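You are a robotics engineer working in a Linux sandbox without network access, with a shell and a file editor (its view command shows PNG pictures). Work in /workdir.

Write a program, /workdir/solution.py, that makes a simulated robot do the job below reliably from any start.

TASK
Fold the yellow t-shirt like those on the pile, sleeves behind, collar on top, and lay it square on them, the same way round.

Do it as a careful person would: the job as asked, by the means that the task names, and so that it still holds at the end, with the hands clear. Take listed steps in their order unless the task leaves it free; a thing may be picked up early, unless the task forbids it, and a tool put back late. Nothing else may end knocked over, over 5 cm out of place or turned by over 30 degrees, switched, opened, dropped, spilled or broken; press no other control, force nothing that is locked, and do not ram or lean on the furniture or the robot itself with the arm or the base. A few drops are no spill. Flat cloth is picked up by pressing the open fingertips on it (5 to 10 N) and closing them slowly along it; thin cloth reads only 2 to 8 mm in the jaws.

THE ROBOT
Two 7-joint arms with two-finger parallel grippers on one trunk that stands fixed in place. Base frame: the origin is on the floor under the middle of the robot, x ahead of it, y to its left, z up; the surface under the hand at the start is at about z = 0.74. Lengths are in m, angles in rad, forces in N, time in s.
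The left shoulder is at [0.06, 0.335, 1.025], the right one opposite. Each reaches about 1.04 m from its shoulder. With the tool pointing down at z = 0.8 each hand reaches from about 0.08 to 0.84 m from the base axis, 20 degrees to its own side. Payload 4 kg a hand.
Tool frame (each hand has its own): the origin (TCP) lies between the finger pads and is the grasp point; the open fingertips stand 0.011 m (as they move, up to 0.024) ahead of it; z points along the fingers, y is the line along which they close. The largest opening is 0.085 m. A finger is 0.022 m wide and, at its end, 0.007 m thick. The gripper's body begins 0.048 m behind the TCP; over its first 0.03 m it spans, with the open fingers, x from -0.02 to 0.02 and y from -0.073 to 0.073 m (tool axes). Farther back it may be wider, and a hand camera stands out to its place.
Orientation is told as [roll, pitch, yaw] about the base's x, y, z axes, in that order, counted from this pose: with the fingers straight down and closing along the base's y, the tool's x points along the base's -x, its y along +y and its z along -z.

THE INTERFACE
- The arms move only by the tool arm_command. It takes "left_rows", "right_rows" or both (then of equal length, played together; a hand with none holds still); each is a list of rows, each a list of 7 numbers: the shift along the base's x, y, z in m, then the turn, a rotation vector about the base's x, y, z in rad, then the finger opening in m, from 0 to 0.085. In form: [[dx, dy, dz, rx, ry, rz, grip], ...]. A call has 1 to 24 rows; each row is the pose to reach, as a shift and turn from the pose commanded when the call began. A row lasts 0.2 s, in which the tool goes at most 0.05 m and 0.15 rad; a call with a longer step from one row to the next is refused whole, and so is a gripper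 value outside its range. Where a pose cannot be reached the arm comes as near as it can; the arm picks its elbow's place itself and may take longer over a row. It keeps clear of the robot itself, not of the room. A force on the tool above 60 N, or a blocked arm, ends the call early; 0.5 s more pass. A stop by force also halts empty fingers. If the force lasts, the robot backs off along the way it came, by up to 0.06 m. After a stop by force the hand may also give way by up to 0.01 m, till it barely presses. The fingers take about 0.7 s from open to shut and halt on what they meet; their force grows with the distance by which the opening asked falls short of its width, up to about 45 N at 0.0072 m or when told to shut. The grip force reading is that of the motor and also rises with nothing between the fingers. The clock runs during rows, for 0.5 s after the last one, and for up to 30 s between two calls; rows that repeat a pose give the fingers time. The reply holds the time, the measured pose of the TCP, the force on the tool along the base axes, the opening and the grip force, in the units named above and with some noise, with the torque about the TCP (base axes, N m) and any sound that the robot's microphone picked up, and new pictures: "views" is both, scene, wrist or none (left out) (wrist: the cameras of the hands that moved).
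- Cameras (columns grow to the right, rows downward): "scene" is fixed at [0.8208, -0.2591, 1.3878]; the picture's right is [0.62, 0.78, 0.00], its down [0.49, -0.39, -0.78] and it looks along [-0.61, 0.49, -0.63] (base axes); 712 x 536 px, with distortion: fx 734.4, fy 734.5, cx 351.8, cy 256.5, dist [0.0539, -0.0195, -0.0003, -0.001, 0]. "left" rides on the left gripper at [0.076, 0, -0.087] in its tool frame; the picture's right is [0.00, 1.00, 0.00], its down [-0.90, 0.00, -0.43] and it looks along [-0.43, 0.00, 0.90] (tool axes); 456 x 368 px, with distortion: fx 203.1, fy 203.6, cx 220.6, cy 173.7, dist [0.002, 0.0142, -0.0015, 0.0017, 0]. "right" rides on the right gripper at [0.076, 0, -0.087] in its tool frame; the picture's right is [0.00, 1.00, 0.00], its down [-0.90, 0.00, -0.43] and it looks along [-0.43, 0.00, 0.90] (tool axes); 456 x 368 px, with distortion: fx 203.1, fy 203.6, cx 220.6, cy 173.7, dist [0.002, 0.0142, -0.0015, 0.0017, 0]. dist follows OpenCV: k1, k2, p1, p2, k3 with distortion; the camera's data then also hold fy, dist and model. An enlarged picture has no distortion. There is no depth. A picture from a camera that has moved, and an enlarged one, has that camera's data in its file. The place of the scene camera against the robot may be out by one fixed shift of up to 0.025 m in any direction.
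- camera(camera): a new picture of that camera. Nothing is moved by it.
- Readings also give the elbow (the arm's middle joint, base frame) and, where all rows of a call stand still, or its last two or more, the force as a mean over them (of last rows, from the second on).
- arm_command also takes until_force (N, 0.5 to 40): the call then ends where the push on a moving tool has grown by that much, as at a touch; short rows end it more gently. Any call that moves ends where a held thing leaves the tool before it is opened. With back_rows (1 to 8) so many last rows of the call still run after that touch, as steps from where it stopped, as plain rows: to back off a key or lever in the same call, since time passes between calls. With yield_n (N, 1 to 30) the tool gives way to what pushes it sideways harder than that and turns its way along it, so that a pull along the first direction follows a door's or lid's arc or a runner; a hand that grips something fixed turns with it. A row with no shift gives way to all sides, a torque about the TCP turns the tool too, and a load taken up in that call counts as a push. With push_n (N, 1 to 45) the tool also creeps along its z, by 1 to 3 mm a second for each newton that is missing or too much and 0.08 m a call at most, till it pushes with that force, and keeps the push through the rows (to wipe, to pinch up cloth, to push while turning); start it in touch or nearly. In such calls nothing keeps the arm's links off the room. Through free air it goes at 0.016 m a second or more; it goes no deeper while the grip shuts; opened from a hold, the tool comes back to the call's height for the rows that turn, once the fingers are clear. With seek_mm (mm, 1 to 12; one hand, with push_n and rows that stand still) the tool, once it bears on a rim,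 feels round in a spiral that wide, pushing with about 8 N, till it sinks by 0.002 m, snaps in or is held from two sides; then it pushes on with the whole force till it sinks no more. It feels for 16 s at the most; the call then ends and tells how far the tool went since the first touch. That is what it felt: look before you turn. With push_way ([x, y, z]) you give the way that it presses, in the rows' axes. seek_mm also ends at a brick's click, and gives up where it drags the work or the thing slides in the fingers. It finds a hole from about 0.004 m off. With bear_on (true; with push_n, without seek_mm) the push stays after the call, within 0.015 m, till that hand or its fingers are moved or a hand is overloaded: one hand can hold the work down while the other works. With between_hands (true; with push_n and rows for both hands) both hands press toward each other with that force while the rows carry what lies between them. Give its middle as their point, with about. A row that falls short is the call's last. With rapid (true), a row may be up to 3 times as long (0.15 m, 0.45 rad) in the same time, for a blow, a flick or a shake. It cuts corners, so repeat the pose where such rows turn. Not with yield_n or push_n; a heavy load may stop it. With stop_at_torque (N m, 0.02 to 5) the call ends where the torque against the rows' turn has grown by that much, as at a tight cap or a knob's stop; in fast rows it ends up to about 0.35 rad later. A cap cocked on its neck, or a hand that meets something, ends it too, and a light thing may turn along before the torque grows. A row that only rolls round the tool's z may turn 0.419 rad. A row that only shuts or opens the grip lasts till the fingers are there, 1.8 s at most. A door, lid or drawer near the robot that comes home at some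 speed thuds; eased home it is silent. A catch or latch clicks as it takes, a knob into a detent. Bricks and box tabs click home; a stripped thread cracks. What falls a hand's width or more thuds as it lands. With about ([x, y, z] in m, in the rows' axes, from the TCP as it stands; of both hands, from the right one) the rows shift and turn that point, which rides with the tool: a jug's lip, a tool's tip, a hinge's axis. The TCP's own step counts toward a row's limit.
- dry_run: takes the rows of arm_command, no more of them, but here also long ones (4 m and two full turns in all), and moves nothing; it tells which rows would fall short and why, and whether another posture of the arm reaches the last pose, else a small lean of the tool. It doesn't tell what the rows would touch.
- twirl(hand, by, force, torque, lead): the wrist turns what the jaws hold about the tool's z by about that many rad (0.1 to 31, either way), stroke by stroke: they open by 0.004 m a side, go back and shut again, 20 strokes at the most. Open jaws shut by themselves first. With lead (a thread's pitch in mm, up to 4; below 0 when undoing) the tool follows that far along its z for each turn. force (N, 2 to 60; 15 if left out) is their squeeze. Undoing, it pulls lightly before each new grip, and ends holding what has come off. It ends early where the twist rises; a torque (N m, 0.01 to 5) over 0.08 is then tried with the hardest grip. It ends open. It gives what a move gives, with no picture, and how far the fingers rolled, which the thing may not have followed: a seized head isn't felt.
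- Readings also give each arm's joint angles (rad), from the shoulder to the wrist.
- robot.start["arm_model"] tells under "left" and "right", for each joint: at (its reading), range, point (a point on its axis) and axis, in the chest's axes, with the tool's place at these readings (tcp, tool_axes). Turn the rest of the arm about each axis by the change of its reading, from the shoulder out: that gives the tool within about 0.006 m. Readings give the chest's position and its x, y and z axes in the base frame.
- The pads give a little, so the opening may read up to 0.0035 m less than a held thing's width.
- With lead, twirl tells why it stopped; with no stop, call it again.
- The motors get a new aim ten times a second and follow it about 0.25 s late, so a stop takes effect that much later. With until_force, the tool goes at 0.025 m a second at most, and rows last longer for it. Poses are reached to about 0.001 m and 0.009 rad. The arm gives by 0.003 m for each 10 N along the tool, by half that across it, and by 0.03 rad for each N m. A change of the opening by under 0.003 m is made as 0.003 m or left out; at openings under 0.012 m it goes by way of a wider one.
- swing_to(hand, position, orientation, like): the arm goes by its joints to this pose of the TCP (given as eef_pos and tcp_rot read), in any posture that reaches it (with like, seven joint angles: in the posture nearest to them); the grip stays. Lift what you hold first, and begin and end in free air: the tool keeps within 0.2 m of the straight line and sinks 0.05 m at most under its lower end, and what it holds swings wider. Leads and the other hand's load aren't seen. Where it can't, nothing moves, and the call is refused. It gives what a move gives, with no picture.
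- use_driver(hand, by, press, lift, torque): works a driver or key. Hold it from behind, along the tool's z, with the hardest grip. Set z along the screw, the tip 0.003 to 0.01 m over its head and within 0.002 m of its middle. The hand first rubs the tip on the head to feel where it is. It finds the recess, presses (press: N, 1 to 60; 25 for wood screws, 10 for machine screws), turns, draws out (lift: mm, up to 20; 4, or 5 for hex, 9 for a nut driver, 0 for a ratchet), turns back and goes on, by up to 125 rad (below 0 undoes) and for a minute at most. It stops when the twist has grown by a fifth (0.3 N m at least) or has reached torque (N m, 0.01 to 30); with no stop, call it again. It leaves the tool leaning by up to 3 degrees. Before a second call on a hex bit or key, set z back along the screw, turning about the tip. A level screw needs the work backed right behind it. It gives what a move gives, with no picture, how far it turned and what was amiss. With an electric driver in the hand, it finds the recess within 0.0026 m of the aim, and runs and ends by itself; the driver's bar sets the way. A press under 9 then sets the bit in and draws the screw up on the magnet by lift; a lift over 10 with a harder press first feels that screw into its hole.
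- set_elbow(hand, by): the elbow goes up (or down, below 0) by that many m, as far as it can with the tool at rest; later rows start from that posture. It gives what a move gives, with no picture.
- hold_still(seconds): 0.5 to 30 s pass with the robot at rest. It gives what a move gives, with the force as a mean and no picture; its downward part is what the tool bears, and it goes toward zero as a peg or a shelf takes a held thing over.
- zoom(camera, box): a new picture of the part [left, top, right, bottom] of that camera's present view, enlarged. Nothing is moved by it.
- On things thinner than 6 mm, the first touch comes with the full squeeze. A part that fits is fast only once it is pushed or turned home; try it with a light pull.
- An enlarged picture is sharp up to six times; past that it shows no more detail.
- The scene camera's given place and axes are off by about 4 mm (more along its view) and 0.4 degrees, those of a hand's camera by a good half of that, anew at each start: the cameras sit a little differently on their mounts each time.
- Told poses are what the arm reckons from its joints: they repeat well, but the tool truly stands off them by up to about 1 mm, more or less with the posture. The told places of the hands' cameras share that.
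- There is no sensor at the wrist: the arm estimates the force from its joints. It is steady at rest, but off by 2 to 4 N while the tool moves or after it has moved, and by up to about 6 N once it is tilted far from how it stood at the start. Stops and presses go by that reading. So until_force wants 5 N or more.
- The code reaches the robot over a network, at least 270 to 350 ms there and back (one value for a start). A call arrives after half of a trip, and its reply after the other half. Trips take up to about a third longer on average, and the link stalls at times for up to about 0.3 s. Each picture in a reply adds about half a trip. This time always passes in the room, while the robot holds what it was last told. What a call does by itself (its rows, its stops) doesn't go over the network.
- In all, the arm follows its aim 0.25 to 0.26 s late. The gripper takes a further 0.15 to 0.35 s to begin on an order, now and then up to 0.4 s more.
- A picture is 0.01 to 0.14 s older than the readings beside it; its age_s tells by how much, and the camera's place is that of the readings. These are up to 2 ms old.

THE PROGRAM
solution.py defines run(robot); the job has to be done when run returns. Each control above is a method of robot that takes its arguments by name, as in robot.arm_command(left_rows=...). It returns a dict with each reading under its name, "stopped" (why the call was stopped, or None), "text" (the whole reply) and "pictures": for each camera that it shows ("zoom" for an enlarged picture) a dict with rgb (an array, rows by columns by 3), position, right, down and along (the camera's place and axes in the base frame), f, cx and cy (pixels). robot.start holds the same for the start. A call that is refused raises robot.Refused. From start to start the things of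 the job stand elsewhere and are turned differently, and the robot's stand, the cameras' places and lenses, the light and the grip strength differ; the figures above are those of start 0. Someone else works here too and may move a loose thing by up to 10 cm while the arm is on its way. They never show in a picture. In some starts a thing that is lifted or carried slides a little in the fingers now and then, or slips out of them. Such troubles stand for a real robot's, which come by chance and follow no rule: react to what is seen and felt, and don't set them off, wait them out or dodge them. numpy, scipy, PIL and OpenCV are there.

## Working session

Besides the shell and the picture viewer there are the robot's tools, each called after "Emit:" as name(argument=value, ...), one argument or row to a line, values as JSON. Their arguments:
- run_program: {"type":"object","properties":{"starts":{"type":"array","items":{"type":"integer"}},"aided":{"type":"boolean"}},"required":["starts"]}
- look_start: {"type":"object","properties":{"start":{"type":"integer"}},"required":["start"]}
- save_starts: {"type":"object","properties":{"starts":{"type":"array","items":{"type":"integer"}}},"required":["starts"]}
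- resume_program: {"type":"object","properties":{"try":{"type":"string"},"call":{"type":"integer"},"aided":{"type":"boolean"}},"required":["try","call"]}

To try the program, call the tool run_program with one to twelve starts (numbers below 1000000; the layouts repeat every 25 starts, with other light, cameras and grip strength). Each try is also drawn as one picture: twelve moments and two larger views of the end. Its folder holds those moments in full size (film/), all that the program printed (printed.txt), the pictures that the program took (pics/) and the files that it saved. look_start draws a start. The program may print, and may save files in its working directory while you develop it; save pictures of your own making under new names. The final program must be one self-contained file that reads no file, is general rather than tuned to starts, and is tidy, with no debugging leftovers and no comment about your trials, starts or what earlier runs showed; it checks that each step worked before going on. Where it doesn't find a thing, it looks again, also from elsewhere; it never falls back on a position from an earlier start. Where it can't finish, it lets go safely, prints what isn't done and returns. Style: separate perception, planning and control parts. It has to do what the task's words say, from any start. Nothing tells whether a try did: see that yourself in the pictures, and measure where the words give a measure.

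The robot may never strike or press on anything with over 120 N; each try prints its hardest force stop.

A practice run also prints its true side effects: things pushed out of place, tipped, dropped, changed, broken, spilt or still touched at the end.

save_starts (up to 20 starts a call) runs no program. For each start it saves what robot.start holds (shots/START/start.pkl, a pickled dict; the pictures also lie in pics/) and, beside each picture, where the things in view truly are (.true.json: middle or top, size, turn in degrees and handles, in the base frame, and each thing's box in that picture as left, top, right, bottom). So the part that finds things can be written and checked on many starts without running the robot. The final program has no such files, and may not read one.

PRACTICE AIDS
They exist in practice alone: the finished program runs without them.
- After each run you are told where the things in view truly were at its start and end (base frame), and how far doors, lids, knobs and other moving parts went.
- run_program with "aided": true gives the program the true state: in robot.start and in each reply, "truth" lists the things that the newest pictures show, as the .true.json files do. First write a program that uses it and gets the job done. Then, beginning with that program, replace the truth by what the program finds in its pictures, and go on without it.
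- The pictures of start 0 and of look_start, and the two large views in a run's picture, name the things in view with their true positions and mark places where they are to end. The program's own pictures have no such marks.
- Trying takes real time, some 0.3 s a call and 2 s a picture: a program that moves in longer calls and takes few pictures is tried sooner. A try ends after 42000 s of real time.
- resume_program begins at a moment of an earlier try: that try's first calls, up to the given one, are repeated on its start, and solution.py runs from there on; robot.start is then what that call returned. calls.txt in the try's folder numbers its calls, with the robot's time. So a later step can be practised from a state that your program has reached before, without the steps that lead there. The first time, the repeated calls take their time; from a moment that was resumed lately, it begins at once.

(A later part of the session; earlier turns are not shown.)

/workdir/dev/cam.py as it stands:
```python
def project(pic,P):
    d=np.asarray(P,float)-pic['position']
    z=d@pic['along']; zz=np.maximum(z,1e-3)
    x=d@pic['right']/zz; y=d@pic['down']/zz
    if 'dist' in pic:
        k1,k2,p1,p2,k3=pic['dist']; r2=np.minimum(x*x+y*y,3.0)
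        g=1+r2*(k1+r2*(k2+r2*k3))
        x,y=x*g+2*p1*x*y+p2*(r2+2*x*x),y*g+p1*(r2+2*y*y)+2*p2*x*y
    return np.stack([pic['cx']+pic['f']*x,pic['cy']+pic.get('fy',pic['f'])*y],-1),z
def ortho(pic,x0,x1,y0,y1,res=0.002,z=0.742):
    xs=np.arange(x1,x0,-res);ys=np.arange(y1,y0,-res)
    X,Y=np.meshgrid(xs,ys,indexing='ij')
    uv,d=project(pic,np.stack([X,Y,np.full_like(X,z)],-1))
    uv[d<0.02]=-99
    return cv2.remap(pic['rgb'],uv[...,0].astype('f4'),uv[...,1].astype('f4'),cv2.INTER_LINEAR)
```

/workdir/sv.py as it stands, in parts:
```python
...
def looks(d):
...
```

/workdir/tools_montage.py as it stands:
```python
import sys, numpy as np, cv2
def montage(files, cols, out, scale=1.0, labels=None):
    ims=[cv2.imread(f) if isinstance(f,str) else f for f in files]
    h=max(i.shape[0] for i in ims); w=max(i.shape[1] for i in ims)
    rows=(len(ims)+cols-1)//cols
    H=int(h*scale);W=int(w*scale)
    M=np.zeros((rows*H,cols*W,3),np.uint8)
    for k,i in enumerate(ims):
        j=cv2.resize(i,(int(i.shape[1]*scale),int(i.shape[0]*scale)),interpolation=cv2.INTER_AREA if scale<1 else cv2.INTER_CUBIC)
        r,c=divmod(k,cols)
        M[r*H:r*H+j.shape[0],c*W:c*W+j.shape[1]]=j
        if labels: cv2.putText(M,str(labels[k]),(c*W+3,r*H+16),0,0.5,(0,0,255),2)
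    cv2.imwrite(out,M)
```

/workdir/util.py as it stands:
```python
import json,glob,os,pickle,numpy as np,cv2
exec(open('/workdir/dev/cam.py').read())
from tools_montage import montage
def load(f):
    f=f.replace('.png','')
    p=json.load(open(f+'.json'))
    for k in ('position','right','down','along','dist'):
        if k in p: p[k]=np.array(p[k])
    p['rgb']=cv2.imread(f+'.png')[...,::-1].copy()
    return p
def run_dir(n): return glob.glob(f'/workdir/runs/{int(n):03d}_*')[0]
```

```bash
cd /workdir; cat dev/e5.py dev/rec.py; cat dev/ids.py | head -20; cat mock.py sv.py lg.py
```

```text
class Job:
    def __init__(self, robot):
        self.robot = robot
        self.arms = Arms(robot)

    def survey(self):
        A = self.arms
        views = {'left': viewing('left', [0.5, 0.25], tilt=15), 'right': viewing('right', [0.5, -0.4], tilt=15)}
        for hand in (HANDS if A.pose('right')[1] < -0.2 else HANDS[::-1]):
            A.swing(hand, views[hand])
        pictures = [A.photo(hand) for hand in HANDS]
        self.table = find_table(pictures)
        found = outlines(cloth_mask(pictures, 0.765))
        boxes = [fit_box(o, (1, 0)) for o in found]
        k = int(np.argmax([b.fill for b in boxes]))
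        self.pile = boxes[k]
        self.where = centre(found[1 - k])
        self.y = float(np.clip(0, max(self.pile.frame.origin[1] + 0.42, self.table.left - 0.5), self.table.left - 0.28))
        self.hem_x = max(0.83, self.table.front + 0.52)
        self.near_x = max(self.table.front, 0.235) + 0.07
        note('table', self.table, self.pile.frame.origin, self.pile.frame.heading, self.y)

    def look(self, label, middle=None, z=0.745, spread=0.17):
        A = self.arms
        note('stage', label)
        middle = self.where if middle is None else middle
        views = {hand: viewing(hand, [np.clip(middle[0] - 0.04, 0.44, 0.62), middle[1] + SIDE[hand] * spread]) for hand in HANDS}
        if not A.move(views): A.move(views)
        pictures = [A.photo(hand) for hand in HANDS]
        self.robot.zoom(camera='left', box=[150, 5, 410, 215]); self.robot.zoom(camera='right', box=[30, 5, 290, 215])
        found = [o for o in outlines(cloth_mask(pictures, z)) if distance(centre(o), self.pile.frame.origin) > 0.12]
        outline = max(found, key=area)
        self.where = centre(outline)
        return outline

    def take(self, grips, order=None):
        A = self.arms
        hover = {hand: holding(hand, fingertips(p)[:2], fingertips(p)[2] + 0.12, *p[3:6]) for hand, p in grips.items()}
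        note('grips', *grips.values())
        for hands in order or [list(grips)]:
            way = {hand: hover[hand] for hand in hands}
            if not A.move(way): A.move(way)
        return A.pinch(grips)

    def park(self, hand):
        self.arms.move({hand: viewing(hand, [0.42, SIDE[hand] * max(0.35, SIDE[hand] * self.y + 0.42)], 1.15)})

    def open_out(self, outline, angle):
        A = self.arms
        way = direction(heading(long_axis(outline)) + angle)
        way *= np.sign(way[1])
        grips = {hand: pinching(hand, tip(outline, way * SIDE[hand], 0.007), TABLE_Z, heading(way * SIDE[hand]), -12, 0.045) for hand in HANDS}
        ok = self.take(grips)
        top = [self.near_x + 0.40, self.y]
        ok = A.move({hand: shifted(p, [0, 0, 0.06], 0.0) for hand, p in grips.items()}, abreast(top, 0.14, 1.26, 15)) and ok
        half = A.pull_taut(top, 1.26, 0.26)
        A.move(abreast(top, half, 1.15, 9), abreast([self.near_x + 0.04, self.y], half, 0.78), abreast([self.near_x, self.y], half - 0.012, 0.765))
        A.let_go(HANDS)

    def spread_by_hem(self, hem, drag):
        A = self.arms
        line = unit(hem.left - hem.right)
        grips = {hand: pinching(hand, corner + 0.015 * (hem.inward - SIDE[hand] * line), TABLE_Z, heading(-hem.inward))
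                 for hand, corner in zip(HANDS, hem[:2])}
        self.take(grips)
        top = [0.50, self.y]
        half = distance(hem.left, hem.right) / 2 - 0.045
        A.move({hand: shifted(p, [0, -0.015 * SIDE[hand], 0.06], 0.0) for hand, p in grips.items()}, abreast(top, half, 1.27, 15))
        half = A.pull_taut(top, 1.27, 0.19)
        start = self.hem_x - 0.015 - 0.47 - drag
        A.move(abreast([start, self.y], half, 1.25, 15), abreast([start + 0.16, self.y], half, 1.10, 6), abreast([self.hem_x - 0.07, self.y], half, 0.795),
               {**abreast([self.hem_x - 0.015, self.y], half, 0.752), 'step': 0.03})
        A.let_go(HANDS, (0.02, 0))

    def side_points(self, shirt, side, bias):
        F = shirt.frame
        u, v = F.local(shirt.outline).T
        sleeve = tip(shirt.outline[u < 0.23], unit(side * F.left - bias * F.axis), 0.012)
        corner = shirt.outline[np.argmax(u + side * v)] - 0.015 * (F.axis + side * F.left)
        return sleeve, corner

    def fold_over(self, shirt, side, points, order=None):
        A = self.arms; F = shirt.frame
        grips, ends, height = {}, {}, {}
        for hand, (xy, turn, opening) in points.items():
            grips[hand] = pinching(hand, xy, TABLE_Z, turn, 0, opening)
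            u, v = F.local(xy)
            v -= side * opening / 2 * abs(direction(grips[hand][3]) @ F.axis) * 0.5
            ends[hand] = holding(hand, F.point(u, side * 0.208 - v), 0.762, *grips[hand][3:5])
            height[hand] = 0.55 * max(side * v - 0.104, 0.03)
        self.take(grips, order)
        A.move(*arc(grips, ends, height, 0.762), step=0.04)
        A.let_go(list(points), -side * F.left * 0.015)

    def fold_sides(self, shirt, both, bias):
        A = self.arms
        for same, other in (HANDS, HANDS[::-1]):
            side = SIDE[same]
            sleeve, corner = self.side_points(shirt, side, bias)
            if both:
                self.park(other)
                A.move({other: holding(other, shirt.frame.point(0.06, -side * 0.12), 0.90, bearing(other, sleeve), 35, 0.035)})
                self.fold_over(shirt, side, {same: (corner, bearing(same, corner), 0.035), other: (sleeve, bearing(other, sleeve), 0.035)}, [[same], [other]])
                self.park(other)
            else:
                self.park(other)
                self.fold_over(shirt, side, {same: (sleeve, -side * 90, 0.035)})
                self.fold_over(shirt, side, {same: (corner, bearing(same, corner), 0.035)})
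            self.look('side ' + same)

    def fold_in_half(self, outline, axis, inset):
        A = self.arms
        box = fit_box(outline, axis); F = box.frame
        u, v = F.local(outline).T
        top, bottom = np.percentile(u[(abs(v) < 0.08) & (u < 0)], 10), np.median(u[(abs(v) < 0.09) & (u > 0)])
        note('strip', box.length, box.width, box.fill, bottom - top)
        grips, ends = {}, {}
        for hand in HANDS:
            side = SIDE[hand] * (box.width / 2 - 0.02)
            start = np.median(u[(abs(v - side) < 0.008) & (u < 0)]) + inset
            grips[hand] = pinching(hand, F.point(start, side), TABLE_Z + 0.001, F.heading - SIDE[hand] * 35, 15, 0.04)
            ends[hand] = holding(hand, F.point(top + bottom - start, side), 0.772, F.heading - SIDE[hand] * 25, 24)
        self.take(grips)
        A.move(*arc(grips, ends, {hand: 0.15 for hand in HANDS}, 0.772))
        A.let_go(HANDS, F.axis * 0.03)

    def look_at_pile(self, label):
        A = self.arms; F = self.pile.frame
        note('stage', label)
        way = {'right': viewing('right', F.point(-0.08, 0.02), 1.12, 24, F.heading)}
        if not A.move(way): A.move(way)
        picture = A.photo('right'); self.robot.zoom(camera='right', box=[110, 50, 330, 228])
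        return min(outlines(cloth_mask([picture], 0.777)), key=lambda o: distance(centre(o), F.origin))

    def carry(self, box, drag, top=0.781):
        A = self.arms; F = box.frame; P = self.pile.frame
        half = box.width / 2 - 0.02
        hang = box.length - 0.015
        turns = {'left': -50, 'right': 15}; tilts = {'left': 33, 'right': 15}
        grips = {hand: pinching(hand, F.point(-box.length / 2 + 0.018, SIDE[hand] * half), TABLE_Z + 0.004, F.heading + turns[hand], tilts[hand], 0.045) for hand in HANDS}
        end = -box.length / 2 + 0.018
        path = [(end + hang + drag, top + hang + 0.015), (end + hang * 0.5 + drag * 0.7, top + hang * 0.5 + 0.015), (end + 0.015, top + 0.04), (end, top + 0.022)]
        offset = next(s for s in np.arange(0, 0.4, 0.005) if all(distance(at(P.point(u, half + s), z), SHOULDER['left']) < REACH for u, z in path))
        def pair(F, u, v, z):
            return {hand: holding(hand, F.point(u, v + SIDE[hand] * (half - 0.006)), z, F.heading + turns[hand] - (25 if hand == 'right' and F is P else 0), tilts[hand]) for hand in HANDS}
        self.take(grips)
        A.move(pair(F, end + 0.04, 0, 0.83), pair(F, end + 0.13, 0, 0.96), pair(F, end + 0.13, 0, top + hang + 0.05))
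        self.robot.camera(camera='scene')
        A.move(pair(P, path[0][0] - 0.05, offset + 0.03, top + hang + 0.05), pair(P, path[0][0], offset, top + hang + 0.04))
        A.move(*(pair(P, u, offset, z) for u, z in path), step=0.04)
        A.let_go(HANDS, -P.axis * 0.015)
        self.park('left')
        return offset

    def slide(self, xy, z, shift, lift, turn, spin=0):
        A = self.arms
        grip = pinching('right', xy, z, turn, 0, 0.05)
        self.take({'right': grip})
        A.move({'right': holding('right', xy + unit(shift) * 0.01, z + 0.012, *grip[3:5])},
               {'right': holding('right', xy + shift - unit(shift) * 0.01, lift, grip[3] + spin, grip[4])}, {'right': holding('right', xy + shift, lift - 0.005, grip[3] + spin, grip[4])}, step=0.025)
        A.let_go(['right'], unit(shift) * 0.01)


PLAN = {0: (1, 'two'), 4: (0, 'two'), 24: (1, 'two'), 10: (0, 'two'), 23: (0, 'two'), 2: (1, 'two'),
        1: (1, 'two'), 13: (0, 'two'), 3: (1, 'two'), 9: (0, 'hang'), 12: (1, 'hang'), 19: (0, 'drag')}

def run(robot):
    sid = IDS[tuple(robot.shirt()['centre'][:2])][0]
    both, how = PLAN[sid]; k = list(PLAN).index(sid)
    J = Job(robot); A = J.arms
    J.survey()
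    outline = J.look('heap', spread=0.14)
    J.open_out(outline, -33)
    outline = J.look('opened', [J.near_x + 0.2, J.y])
    edges = straight_edges(outline)
    if not edges or edges[0].flaw > 0.05:
        print('no hem'); return
    J.spread_by_hem(edges[0], 0.025 if J.hem_x < 0.86 else 0.07)
    outline = J.look('spread', [J.hem_x - 0.25, J.y])
    shirt = measure_spread(outline, straight_edges(outline)[0])
    print('spread', round(shirt.length, 3), round(shirt.width, 3), end=' ')
    if shirt.length < 0.41 or not 0.29 < shirt.width < 0.38: return
    J.fold_sides(shirt, both, [0.25, -0.3][k // 2 % 2])
    J.fold_in_half(J.look('strip'), shirt.frame.axis, 0.012)
    box = fit_box(J.look('folded', z=0.75), shirt.frame.axis); F = box.frame; P = J.pile.frame
    print('folded', round(box.length, 3), round(box.width, 3), round(box.fill, 2), end=' ')
    J.pile = fit_box(J.look_at_pile('pile'), (1, 0)); P = J.pile.frame
    if how == 'two':
        offset = J.carry(box, [0.0, 0.025][k % 2])
        print('offset', round(offset, 3))
        J.look_at_pile('laid')
        if offset > 0.01:
            J.slide(P.point(0, offset - box.width / 2 + 0.02), 0.783 if offset < 0.18 else 0.744, -P.left * offset, 0.80, P.heading - 90)
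            J.look_at_pile('slid')
    elif how == 'hang':
        J.park('left')
        end = -box.length / 2 + 0.018; hang = box.length - 0.015
        J.take({'right': pinching('right', F.point(end, 0), 0.744, F.heading + (0 if sid == 9 else 90), 0, 0.05)})
        t = A.pose('right')[3] - F.heading
        A.move({'right': holding('right', F.point(end + 0.04, 0), 0.83, F.heading + t)}, {'right': holding('right', F.point(end + 0.12, 0), 1.06, F.heading + t)})
        robot.camera(camera='scene')
        A.move(*({'right': holding('right', P.point(u, 0), z, P.heading + t)} for u, z in ((end + hang + 0.03, 1.06), (end + hang + 0.03, 0.79 + hang), (end + 0.02, 0.82), (end, 0.803))))
        A.let_go(['right'], -P.axis * 0.015)
        J.look_at_pile('laid')
    else:
        J.park('left')
        xy = F.point(0, -box.width / 2 + 0.02)
        stop = P.point(0, 0.15)
        J.slide(xy, 0.744, stop - xy, 0.757, F.heading - 90, P.heading - F.heading)
        J.look_at_pile('dragged')
        grip = pinching('right', stop, 0.744, P.heading - 90, 0, 0.05)
        J.take({'right': grip})
        A.move(*({'right': holding('right', P.point(0, v), z, P.heading - 90)} for v, z in ((0.15, 0.81), (0.10, 0.84), (-0.02, 0.82), (-0.085, 0.80))), step=0.03)
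        A.let_go(['right'], -P.left * 0.01)
        J.look_at_pile('laid')

# ---- practice harness (not part of the final program)
import time as _time, pickle as _pickle, traceback as _tb
class Recorder:
    def __init__(s,robot):
        s._r=robot; s.start=robot.start; s.Refused=robot.Refused; s.t0=_time.time(); s.n=0; s.calls=[]
        s.f=open('log.txt','w'); s.truth=robot.start.get('truth'); s.clock=0; s.stage='survey'
    def note(s,*a):
        if a[0]=='stage': s.stage=a[1]
        s.f.write('## '+' '.join(str(np.round(x,3).tolist()) if isinstance(x,(np.ndarray,float)) else str(x) for x in a)+'\n'); s.f.flush()
    def shirt(s):
        return next((t for t in s.truth or [] if t['name']=='yellow t-shirt'),None)
    def __getattr__(s,name):
        def call(**k):
            r=getattr(s._r,name)(**k); s.n+=1
            if r.get('truth') and any(t['name']=='yellow t-shirt' for t in r['truth']): s.truth=r['truth']
            s.clock=r.get('clock',s.clock)
            s.calls.append((name,k,{a:b for a,b in r.items() if a!='pictures'},_time.time()-s.t0,s.stage))
            o={a:(len(b) if a.endswith('rows') else b) for a,b in k.items() if a!='views'}
            s.f.write(f"{s.n} [{_time.time()-s.t0:.0f}s {r.get('clock')}] {name} {o}\n")
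            if name not in ('camera','zoom','dry_run'):
                for h in ('left','right'):
                    s.f.write(f"   {h[0]} {r[h+'_eef_pos']} {np.round(np.degrees(r[h+'_tcp_rot'])).astype(int).tolist()} F{r[h+'_wrist_force']} o{r[h+'_opening']} {r[h+'_gripper_force']} q{np.round(r[h+'_joint angles'],1).tolist()}\n")
            if name not in ('camera','zoom'):
                for l in r['text'].split('\n'):
                    if not l.startswith(('left_','right_','clock','chest')) and 'joints allow' not in l: s.f.write('   ! '+l+'\n')
            t=s.shirt()
            if t and name=='camera': s.f.write(f"   T {t.get('own_corners')} n{t.get('neck')} open{t.get('lies_open')} top{t.get('top_z')}\n")
            s.f.flush()
            return r
        return call
_run=run
def run(robot):
    global note
    rec=Recorder(robot); note=rec.note
    try: _run(rec)
    except Exception:
        rec.f.write(_tb.format_exc()); print(_tb.format_exc()[-400:])
    rec.f.close(); _pickle.dump(rec.calls,open('calls.pkl','wb'))
IDS={(0.563, 0.125): (0, 0.272, 0.436), (0.523, -0.071): (1, 0.288, 0.188), (0.474, -0.135): (2, 0.188, 0.238), (0.527, -0.245): (3, 0.284, 0.094), (0.604, 0.136): (4, 0.384, 0.436), (0.567, 0.45): (5, 0.368, 0.734), (0.621, -0.036): (6, 0.386, 0.34), (0.398, -0.117): (7, 0.234, 0.19), (0.43, 0.047): (8, 0.18, 0.336), (0.532, -0.112): (9, 0.276, 0.19), (0.46, -0.139): (10, 0.184, 0.24), (0.485, -0.164): (11, 0.24, 0.188), (0.608, -0.041): (12, 0.388, 0.34), (0.473, -0.043): (13, 0.186, 0.242), (0.45, 0.037): (14, 0.162, 0.336), (0.412, -0.17): (15, 0.224, 0.188), (0.562, -0.183): (16, 0.336, 0.194), (0.479, 0.072): (17, 0.24, 0.392), (0.621, -0.224): (18, 0.334, 0.142), (0.544, -0.084): (19, 0.282, 0.288), (0.483, -0.147): (20, 0.234, 0.234),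 (0.494, 0.033): (21, 0.234, 0.392), (0.598, -0.093): (22, 0.346, 0.288), (0.516, -0.032): (23, 0.28, 0.34), (0.623, 0.055): (24, 0.384, 0.338)}
"""Kinematics-free stand-in for the robot: checks row limits; cameras draw ideal stage outlines."""
import pickle,json,sys,numpy as np,copy,cv2,os
from scipy.spatial.transform import Rotation as Rot
import solution as S
D=np.diag([-1.,1,-1])
BODY=[(0,.0625),(.04,.155),(.10,.243),(.2,.2),(.19,.172),(.48,.175)]
def sym(h): return np.array(h+[(u,-v) for u,v in h[::-1]])
class Mock:
    class Refused(Exception): pass
    def __init__(s,i):
        st=pickle.load(open(f'/workdir/shots/{i}/start.pkl','rb'))
        if 'pictures' not in st: st['pictures']={c:st.pop(c) for c in ('scene','left','right')}
        st['truth']=json.load(open(f'/workdir/shots/{i}/pics/000_left.true.json'))['things']
        s.start=st; s.st=copy.copy(st); s.i=i; s.shuts=0
        (s.heap,(_,s.front,s.left)),=[(k,v) for k,v in S.IDS.items() if v[0]==i]
        s.pile=PILES.get(i,(0.55,s.left-0.85,10)); s.last=None
    def arm_command(s,left_rows=None,right_rows=None,views='none',rapid=False,until_force=None,**o):
        st=copy.copy(s.st); n=0
        for h,rows in (('left',left_rows),('right',right_rows)):
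            if not rows: continue
            r=np.array([[0]*7]+rows); n=len(rows); assert n<=24
            k=3 if rapid else 1
            assert np.linalg.norm(np.diff(r[:,:3],axis=0),axis=1).max()<=0.05*k+1e-9,'step'
            Q=Rot.from_rotvec(r[:,3:6]); assert (Q[1:]*Q[:-1].inv()).magnitude().max()<=(0.15*k if r[:,:5].any() else 0.419)+1e-9,'turn'
            assert r[:,6].min()>=0 and r[:,6].max()<=0.085
            if until_force: r=r*0.3
            st[h+'_eef_pos']=np.round(np.array(st[h+'_eef_pos'])+r[-1,:3],4).tolist()
            st[h+'_tcp_rot']=(Q[-1]*Rot.from_euler('xyz',st[h+'_tcp_rot'])).as_euler('xyz').tolist()
            st[h+'_opening']=max(r[-1,6],0.004); st[h+'_wrist_force']=[0,0,8.0*(st[h+'_eef_pos'][2]<0.82)]
        st['clock']=round(st['clock']+0.2*n+0.9,1); st['text']=''; st['stopped']=None; s.st=st; return st
    def swing_to(s,hand,position,orientation,like=None):
        st=copy.copy(s.st); st[hand+'_eef_pos']=np.round(position,3).tolist(); st[hand+'_tcp_rot']=orientation; st['text']=''; s.st=st; return st
    def hold_still(s,seconds): return s.st
    def shape(s):
        stage=S.note.__self__.stage
        y=float(np.clip(0,max(s.pile[1]+0.42,s.left-0.5),s.left-0.28)); xh=max(0.83,s.front+0.52)
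        if stage in('survey','heap'): return np.array([[.11*np.cos(a)+.03*np.sin(a),.12*np.sin(a)] for a in np.arange(0,6.28,.3)])+s.heap
        if stage=='opened': return sym([(0,.2),(.12,.175),(.33,.175)])+[max(s.front,.235)+.05,y]
        if stage=='spread': return sym(BODY)+[xh-.48,y]
        if stage.startswith(('side','strip')): return sym([(0,.0625),(.02,.105),(.48,.105)])+[xh-.48,y]
        if stage in('folded','pile'): return sym([(0,.105),(.24,.105)])+[xh-.24,y]
        return np.zeros((3,2))
    def camera(s,camera):
        if camera=='scene': return s.st
        p=dict(s.start['pictures'][camera]); R=Rot.from_euler('xyz',s.st[camera+'_tcp_rot']).as_matrix()@D
        p.update(position=np.array(s.st[camera+'_eef_pos'])+R@[.076,0,-.087],right=R@[0,1,0],down=R@[-.902,0,-.431],along=R@[-.431,0,.902]); p.pop('dist',0)
        im=np.full((368,456,3),140,'u1'); F=S.Frame(s.pile[:2],S.direction(s.pile[2]))
        for poly,z,c in ((np.array([[s.front,s.left],[s.front+.7,s.left],[s.front+.7,s.left-1.2],[s.front,s.left-1.2]]),.74,(90,120,170)),(s.shape(),.745,(220,190,40)),(np.array([F.point(a*.115,b*.105) for a,b in((1,1),(1,-1),(-1,-1),(-1,1))]),.777,(220,190,40))):
            u,v,_=S.project(p,np.c_[poly,np.full(len(poly),z)]); cv2.fillPoly(im,[np.clip(np.c_[u,v],-9e3,9e3).astype('i4')],c)
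        p['rgb']=im; s.last=p; return {**s.st,'pictures':{camera:p}}
    def zoom(s,camera,box): return {**s.st,'pictures':{'zoom':s.camera(camera)['pictures'][camera]}}
PILES={0:(.51,-.395,21),1:(.52,-.7,2),2:(.43,-.615,-15),3:(.497,-.83,-10),5:(.68,-.14,-7),6:(.64,-.655,2),7:(.54,-.655,13),9:(.49,-.725,-2),10:(.417,-.588,30),11:(.46,-.655,10),12:(.68,-.57,-4),13:(.52,-.745,29),15:(.527,-.616,15),16:(.66,-.67,-30),18:(.625,-.685,26),19:(.555,-.69,28),20:(.565,-.583,-10),22:(.656,-.55,3),23:(.592,-.526,26),24:(.57,-.505,0)}
if __name__=='__main__':
    os.chdir('/workdir/tmp')
    for i in sys.argv[1:]:
        m=Mock(int(i)); S.run(m); print(' clock',m.st['clock']); os.system(f'cp log.txt mock{i}.txt')
"""sv.py run stages(comma) [starts] [--res r] [--cols n]: top views of the looks of those stages"""
import sys,re
from util import *
def looks(d):
    calls=pickle.load(open(d+'/calls.pkl','rb'))
    fs=sorted(glob.glob(d+'/pics/*.png')); fs=[f for f in fs if not os.path.basename(f).startswith('000')]
    out=[];k=0;prev=False
    for c in calls:
        pic=c[0] in('camera','zoom')
        if pic:
            f=fs[k];k+=1
            if not prev: out.append([c[4],[]])
            out[-1][1].append(f)
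        prev=pic
    return out
def yel(rgb):
    rgb=rgb.astype('f4'); return (np.minimum(rgb[..., 0], rgb[..., 1]) - rgb[..., 2]) / (rgb.max(-1) + 10)>0.25
def merged(files,x0,x1,y0,y1,res,z):
    im=None
    for f in files:
        p=load(f); o=ortho(p,x0,x1,y0,y1,res,z)
        if im is None: im=o
        else:
            m=cv2.erode((o.max(-1)>70).astype('u1'),np.ones((5,5)))>0; im[m]=o[m]
    return im[...,::-1].copy()
def tile(stage,files,res,half=None):
    files=[f for f in files if 'scene' not in f]
    raw=[f for f in files if 'zoom' not in f]; zo=[f for f in files if 'zoom' in f]
    z=0.785 if len(raw)==1 else 0.746
    p=[load(f) for f in raw]; c=np.mean([q['position'] for q in p],0)[:2]
    m=yel(merged(raw,c[0]-0.4,c[0]+0.4,c[1]-0.3,c[1]+0.3,0.004,z)[...,::-1]).astype('u1')
    n,l,st,cen=cv2.connectedComponentsWithStats(m)
    if n>1:
        k=1+np.argmax(st[1:,4]); c=np.array([c[0]+0.4-(st[k,1]+st[k,3]/2)*0.004,c[1]+0.3-(st[k,0]+st[k,2]/2)*0.004])
    h=half or (0.27 if stage.split()[0] in('opened','spread','side','strip','heap') else 0.19)
    return merged(raw[::-1]+zo[::-1],c[0]-h,c[0]+h,c[1]-h,c[1]+h,2*h/res,z)
if __name__=='__main__':
    a=sys.argv[1:]; opt=lambda k,v:(lambda i:(a.pop(i),float(a.pop(i)))[1])(a.index(k)) if k in a else v
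    px=opt('--px',300); cols=int(opt('--cols',6)); half=opt('--half',None)
    ims=[];lab=[]
    for d in sorted(glob.glob(f'runs/{int(a[0]):03d}_*'),key=lambda d:int(d.split('start')[1])):
        s=d.split('start')[1]
        if len(a)>2 and s not in a[2:]: continue
        for stage,files in looks(d):
            if any(re.fullmatch(w,stage) for w in a[1].split(',')) and any('scene' not in f for f in files):
                ims.append(tile(stage,files,px,half)); lab.append(f'{s} {stage}')
    montage(ims,min(cols,len(ims)),'tmp/a.png',1.0,lab)
"""lg.py run start [from-stage] [n]: compact log"""
import sys,re
t=open(f'runs/{int(sys.argv[1]):03d}_start{sys.argv[2]}/log.txt').read()
if len(sys.argv)>3: t=t[t.index('## stage '+sys.argv[3]):]
out=[];last={}
for l in t.split('\n'):
    if re.match(r'\d+ \[.*(camera|zoom)',l) or l.startswith('   T') or not l.strip(' !'): continue
    m=re.match(r'(\d+) \[(\d+)s (\S+)\] (\w+) (.*)',l)
    if m: hands=[h for h in 'lr' if {'l':'left','r':'right'}[h] in m[5]]; out.append(f"{m[1]} t{m[3]} "+(m[4] if m[4]!='arm_command' else 'n'+re.search(r': (\d+)',m[5])[1])); continue
    m=re.match(r'   ([lr]) \[(.*?)\] \[(.*?)\] F\[(.*?)\] o(\S+) (\S+) q(.*)',l)
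    if m:
        if m[1] in hands:
            p=[round(float(x),3) for x in m[2].split(',')]; r=[int(x) for x in m[3].split(',')]
            out[-1]+=f" {m[1].upper()}{p[0]},{p[1]},{p[2]} {(r[2]+360)%360-180}/{r[1]} F{','.join(str(round(float(x))) for x in m[4].split(','))} o{float(m[5])*1000:.1f}"+(' q'+m[7].replace(' ','') if 'q' in sys.argv[5:] else '')
        continue
    out.append(l.strip()[:230].replace('np.float64',''))
print('\n'.join(out[:int(sys.argv[4]) if len(sys.argv)>4 else 999]))
```

View /workdir/start0/pics/000_scene.png

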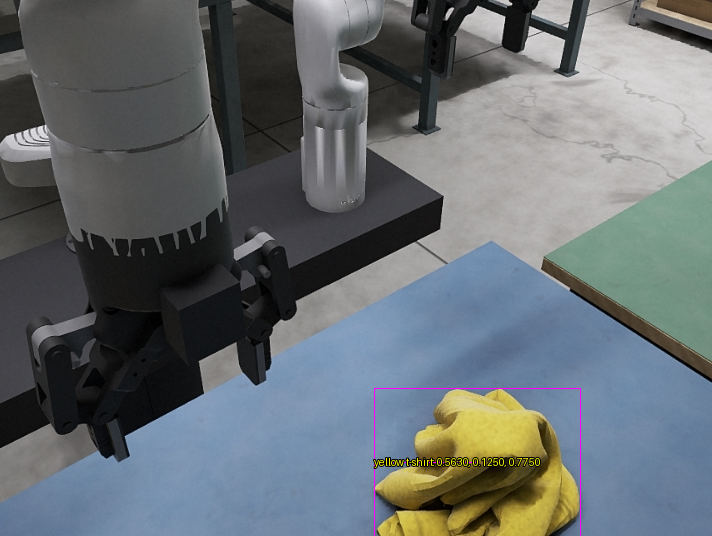

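```bash
cd /workdir; python sv.py 9 'opened,spread,side left,strip,folded,laid' 0 24 2 1 --px 260 --cols 6; cat shots/0/pics/000_left.true.json | head -c 2500
```

```text
{"time_s": 0.0, "things": [{"name": "yellow t-shirt", "centre": [0.563, 0.125, 0.775], "corners": [[0.463, 0.193, 0.744], [0.537, 0.014, 0.751], [0.649, 0.035, 0.741], [0.606, 0.207, 0.747]], "top_z": 0.871, "own_corners": [[0.49, 0.157, 0.742], [0.569, 0.148, 0.742], [0.546, 0.025, 0.741], [0.532, 0.213, 0.743]], "lies_open": 0.18, "neck": [0.633, 0.045, 0.742], "box": [131, 142, 220, 227]}, {"name": "folded yellow t-shirt", "centre": [0.506, -0.404, 0.771], "size": [0.215, 0.244, 0.021], "yaw": -67.0, "tilt": 0, "foot_top_z": [0.761, 0.781], "box": [-23, 159, 13, 205]}, {"name": "folded yellow t-shirt", "centre": [0.514, -0.395, 0.75], "size": [0.215, 0.244, 0.021], "yaw": -69.0, "tilt": 0, "foot_top_z": [0.738, 0.762], "box": [-23, 142, 24, 208]}]}
```

View /workdir/tmp/a.png

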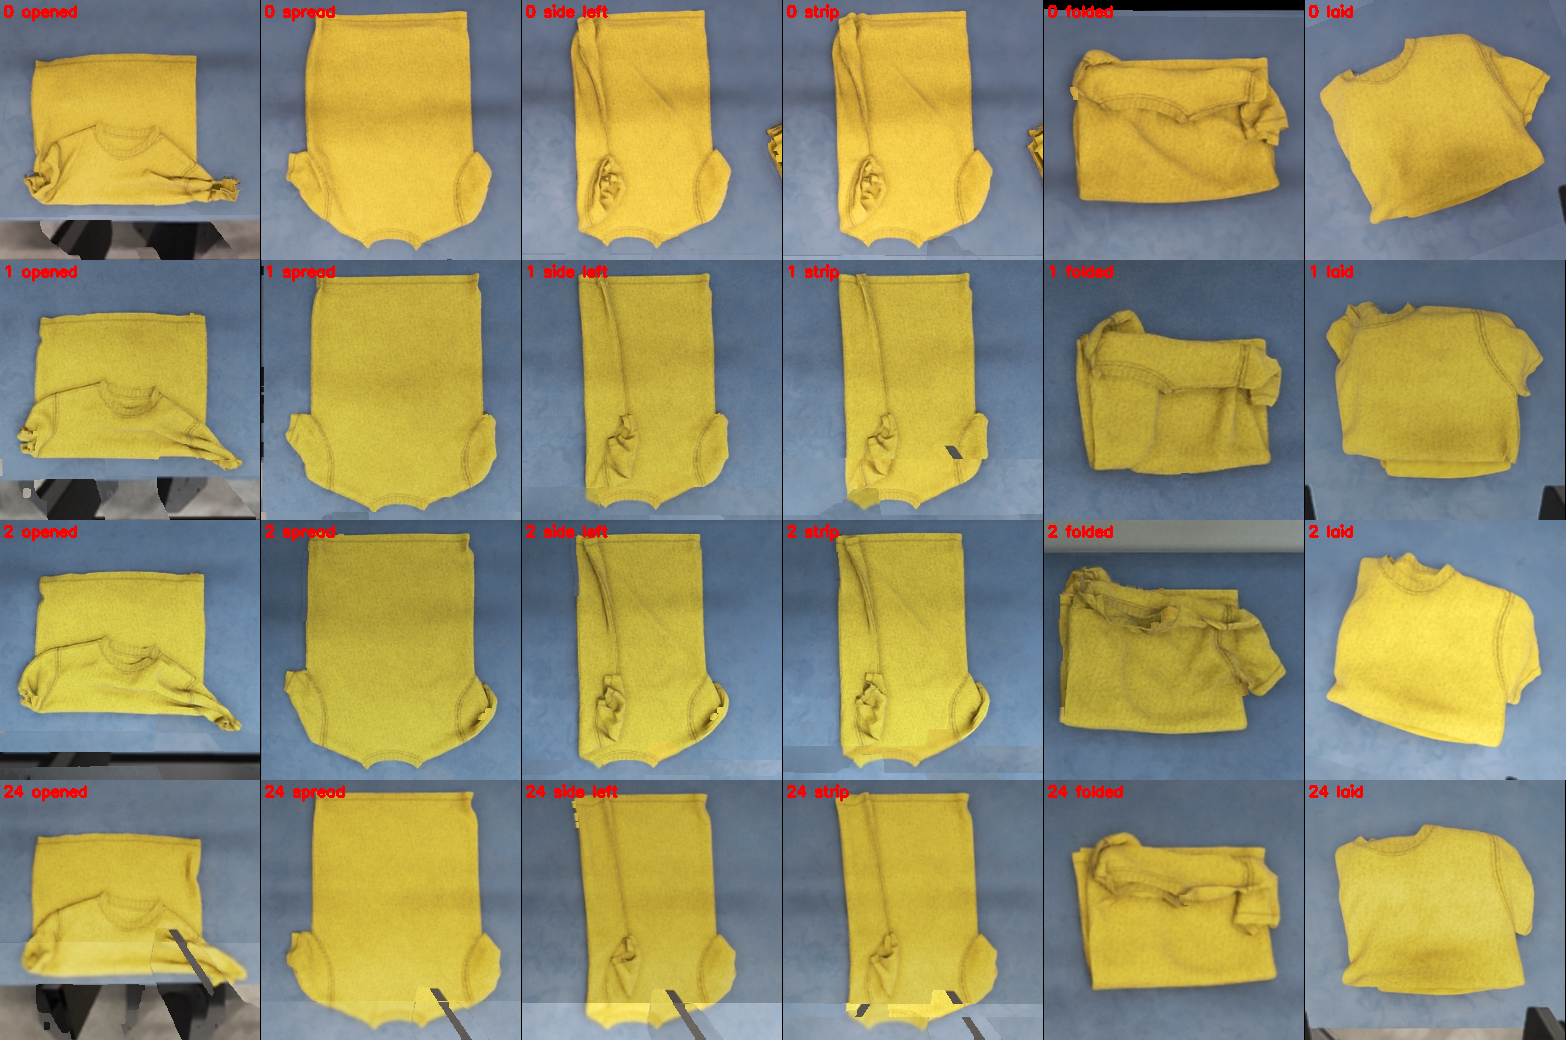

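```bash
cd /workdir; cat util.py; python - <<'E'
from sv import *
ims=[];lab=[]
for s in (0,24,1):
    for stage,files in looks(f'runs/009_start{s}'):
        if stage in('spread','side left'):
            f=[f for f in files if 'zoom' in f][0]; ims.append(cv2.resize(cv2.imread(f),(520,420))); lab.append(f'{s} {stage}')
        if stage=='pile':
            f=[f for f in files if 'zoom' in f][0]; ims.append(cv2.resize(cv2.imread(f),(520,420))); lab.append(f'{s} {stage}')
montage(ims,3,'tmp/a.png',1.0,lab)
E
```

```text
import json,glob,os,pickle,numpy as np,cv2
exec(open('/workdir/dev/cam.py').read())
from tools_montage import montage
def load(f):
    f=f.replace('.png','')
    p=json.load(open(f+'.json'))
    for k in ('position','right','down','along','dist'):
        if k in p: p[k]=np.array(p[k])
    p['rgb']=cv2.imread(f+'.png')[...,::-1].copy()
    return p
def run_dir(n): return glob.glob(f'/workdir/runs/{int(n):03d}_*')[0]Traceback (most recent call last):
  File "<stdin>", line 8, in <module>
IndexError: list index out of range
```

View /workdir/tmp/a.png

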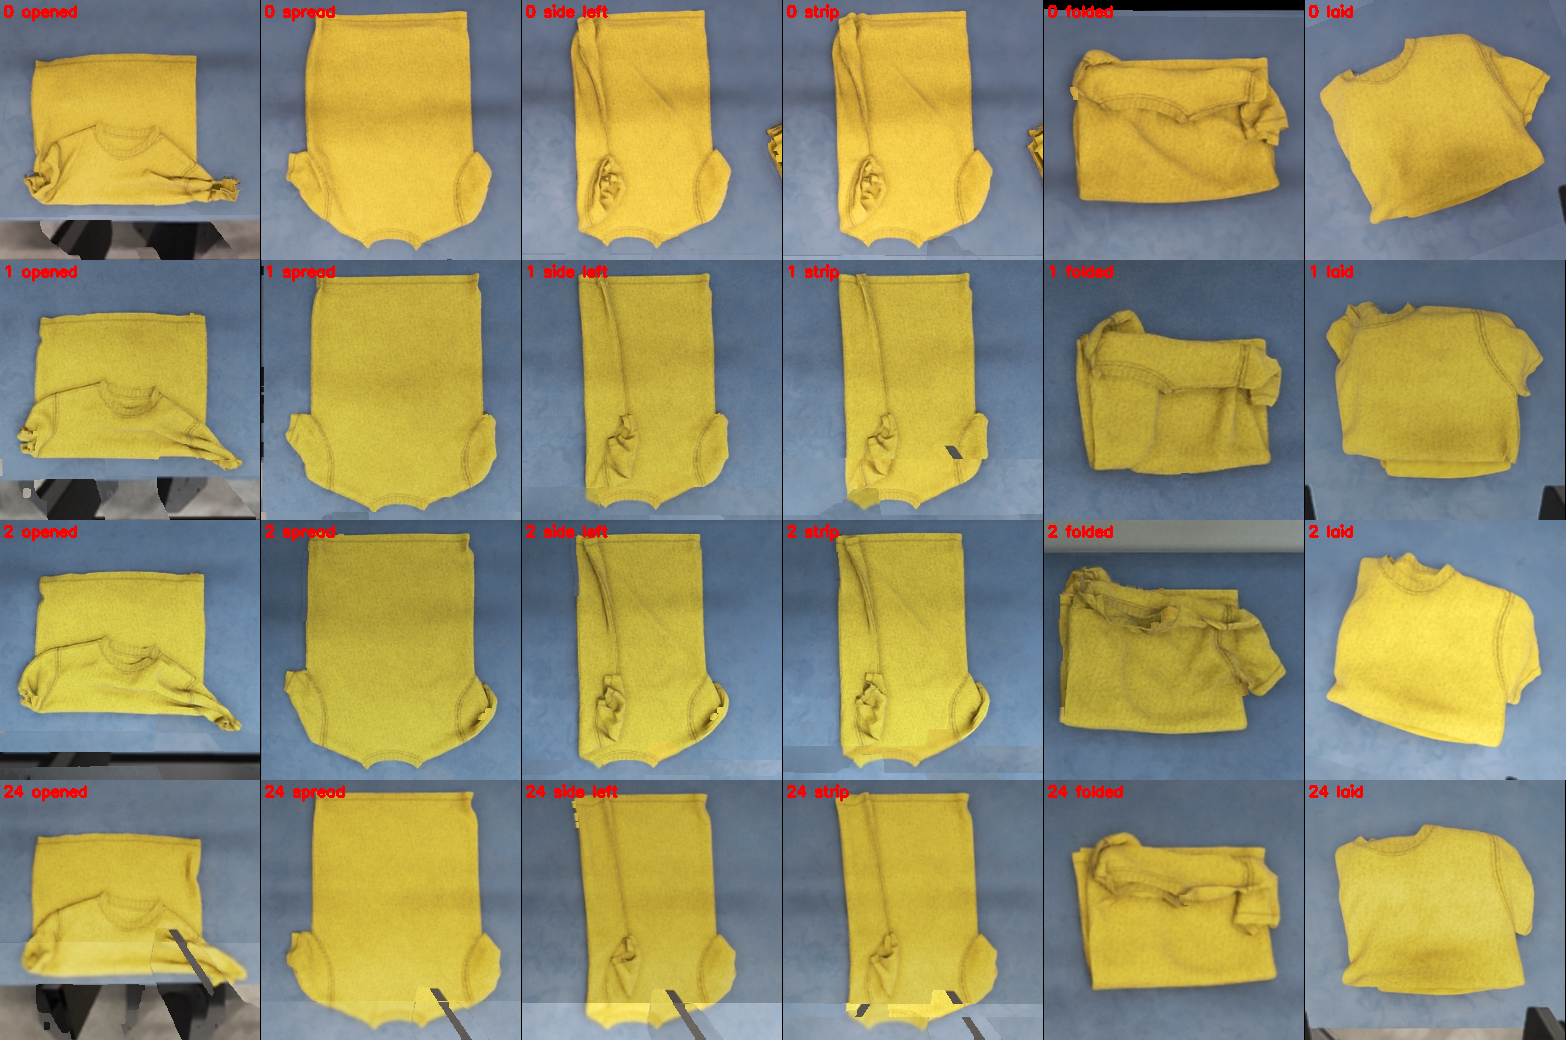

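```bash
cd /workdir; python - <<'E' && echo ok
from sv import *
ims=[];lab=[]
for s in (24,1):
    for stage,files in looks(f'runs/009_start{s}'):
        z=[f for f in files if 'zoom' in f]
        if z and stage in('spread','side left','pile'):
            ims.append(cv2.resize(cv2.imread(z[0]),(500,404))); lab.append(f'{s} {stage}')
montage(ims,3,'tmp/a.png',1.0,lab)
E
```

```text
ok
```

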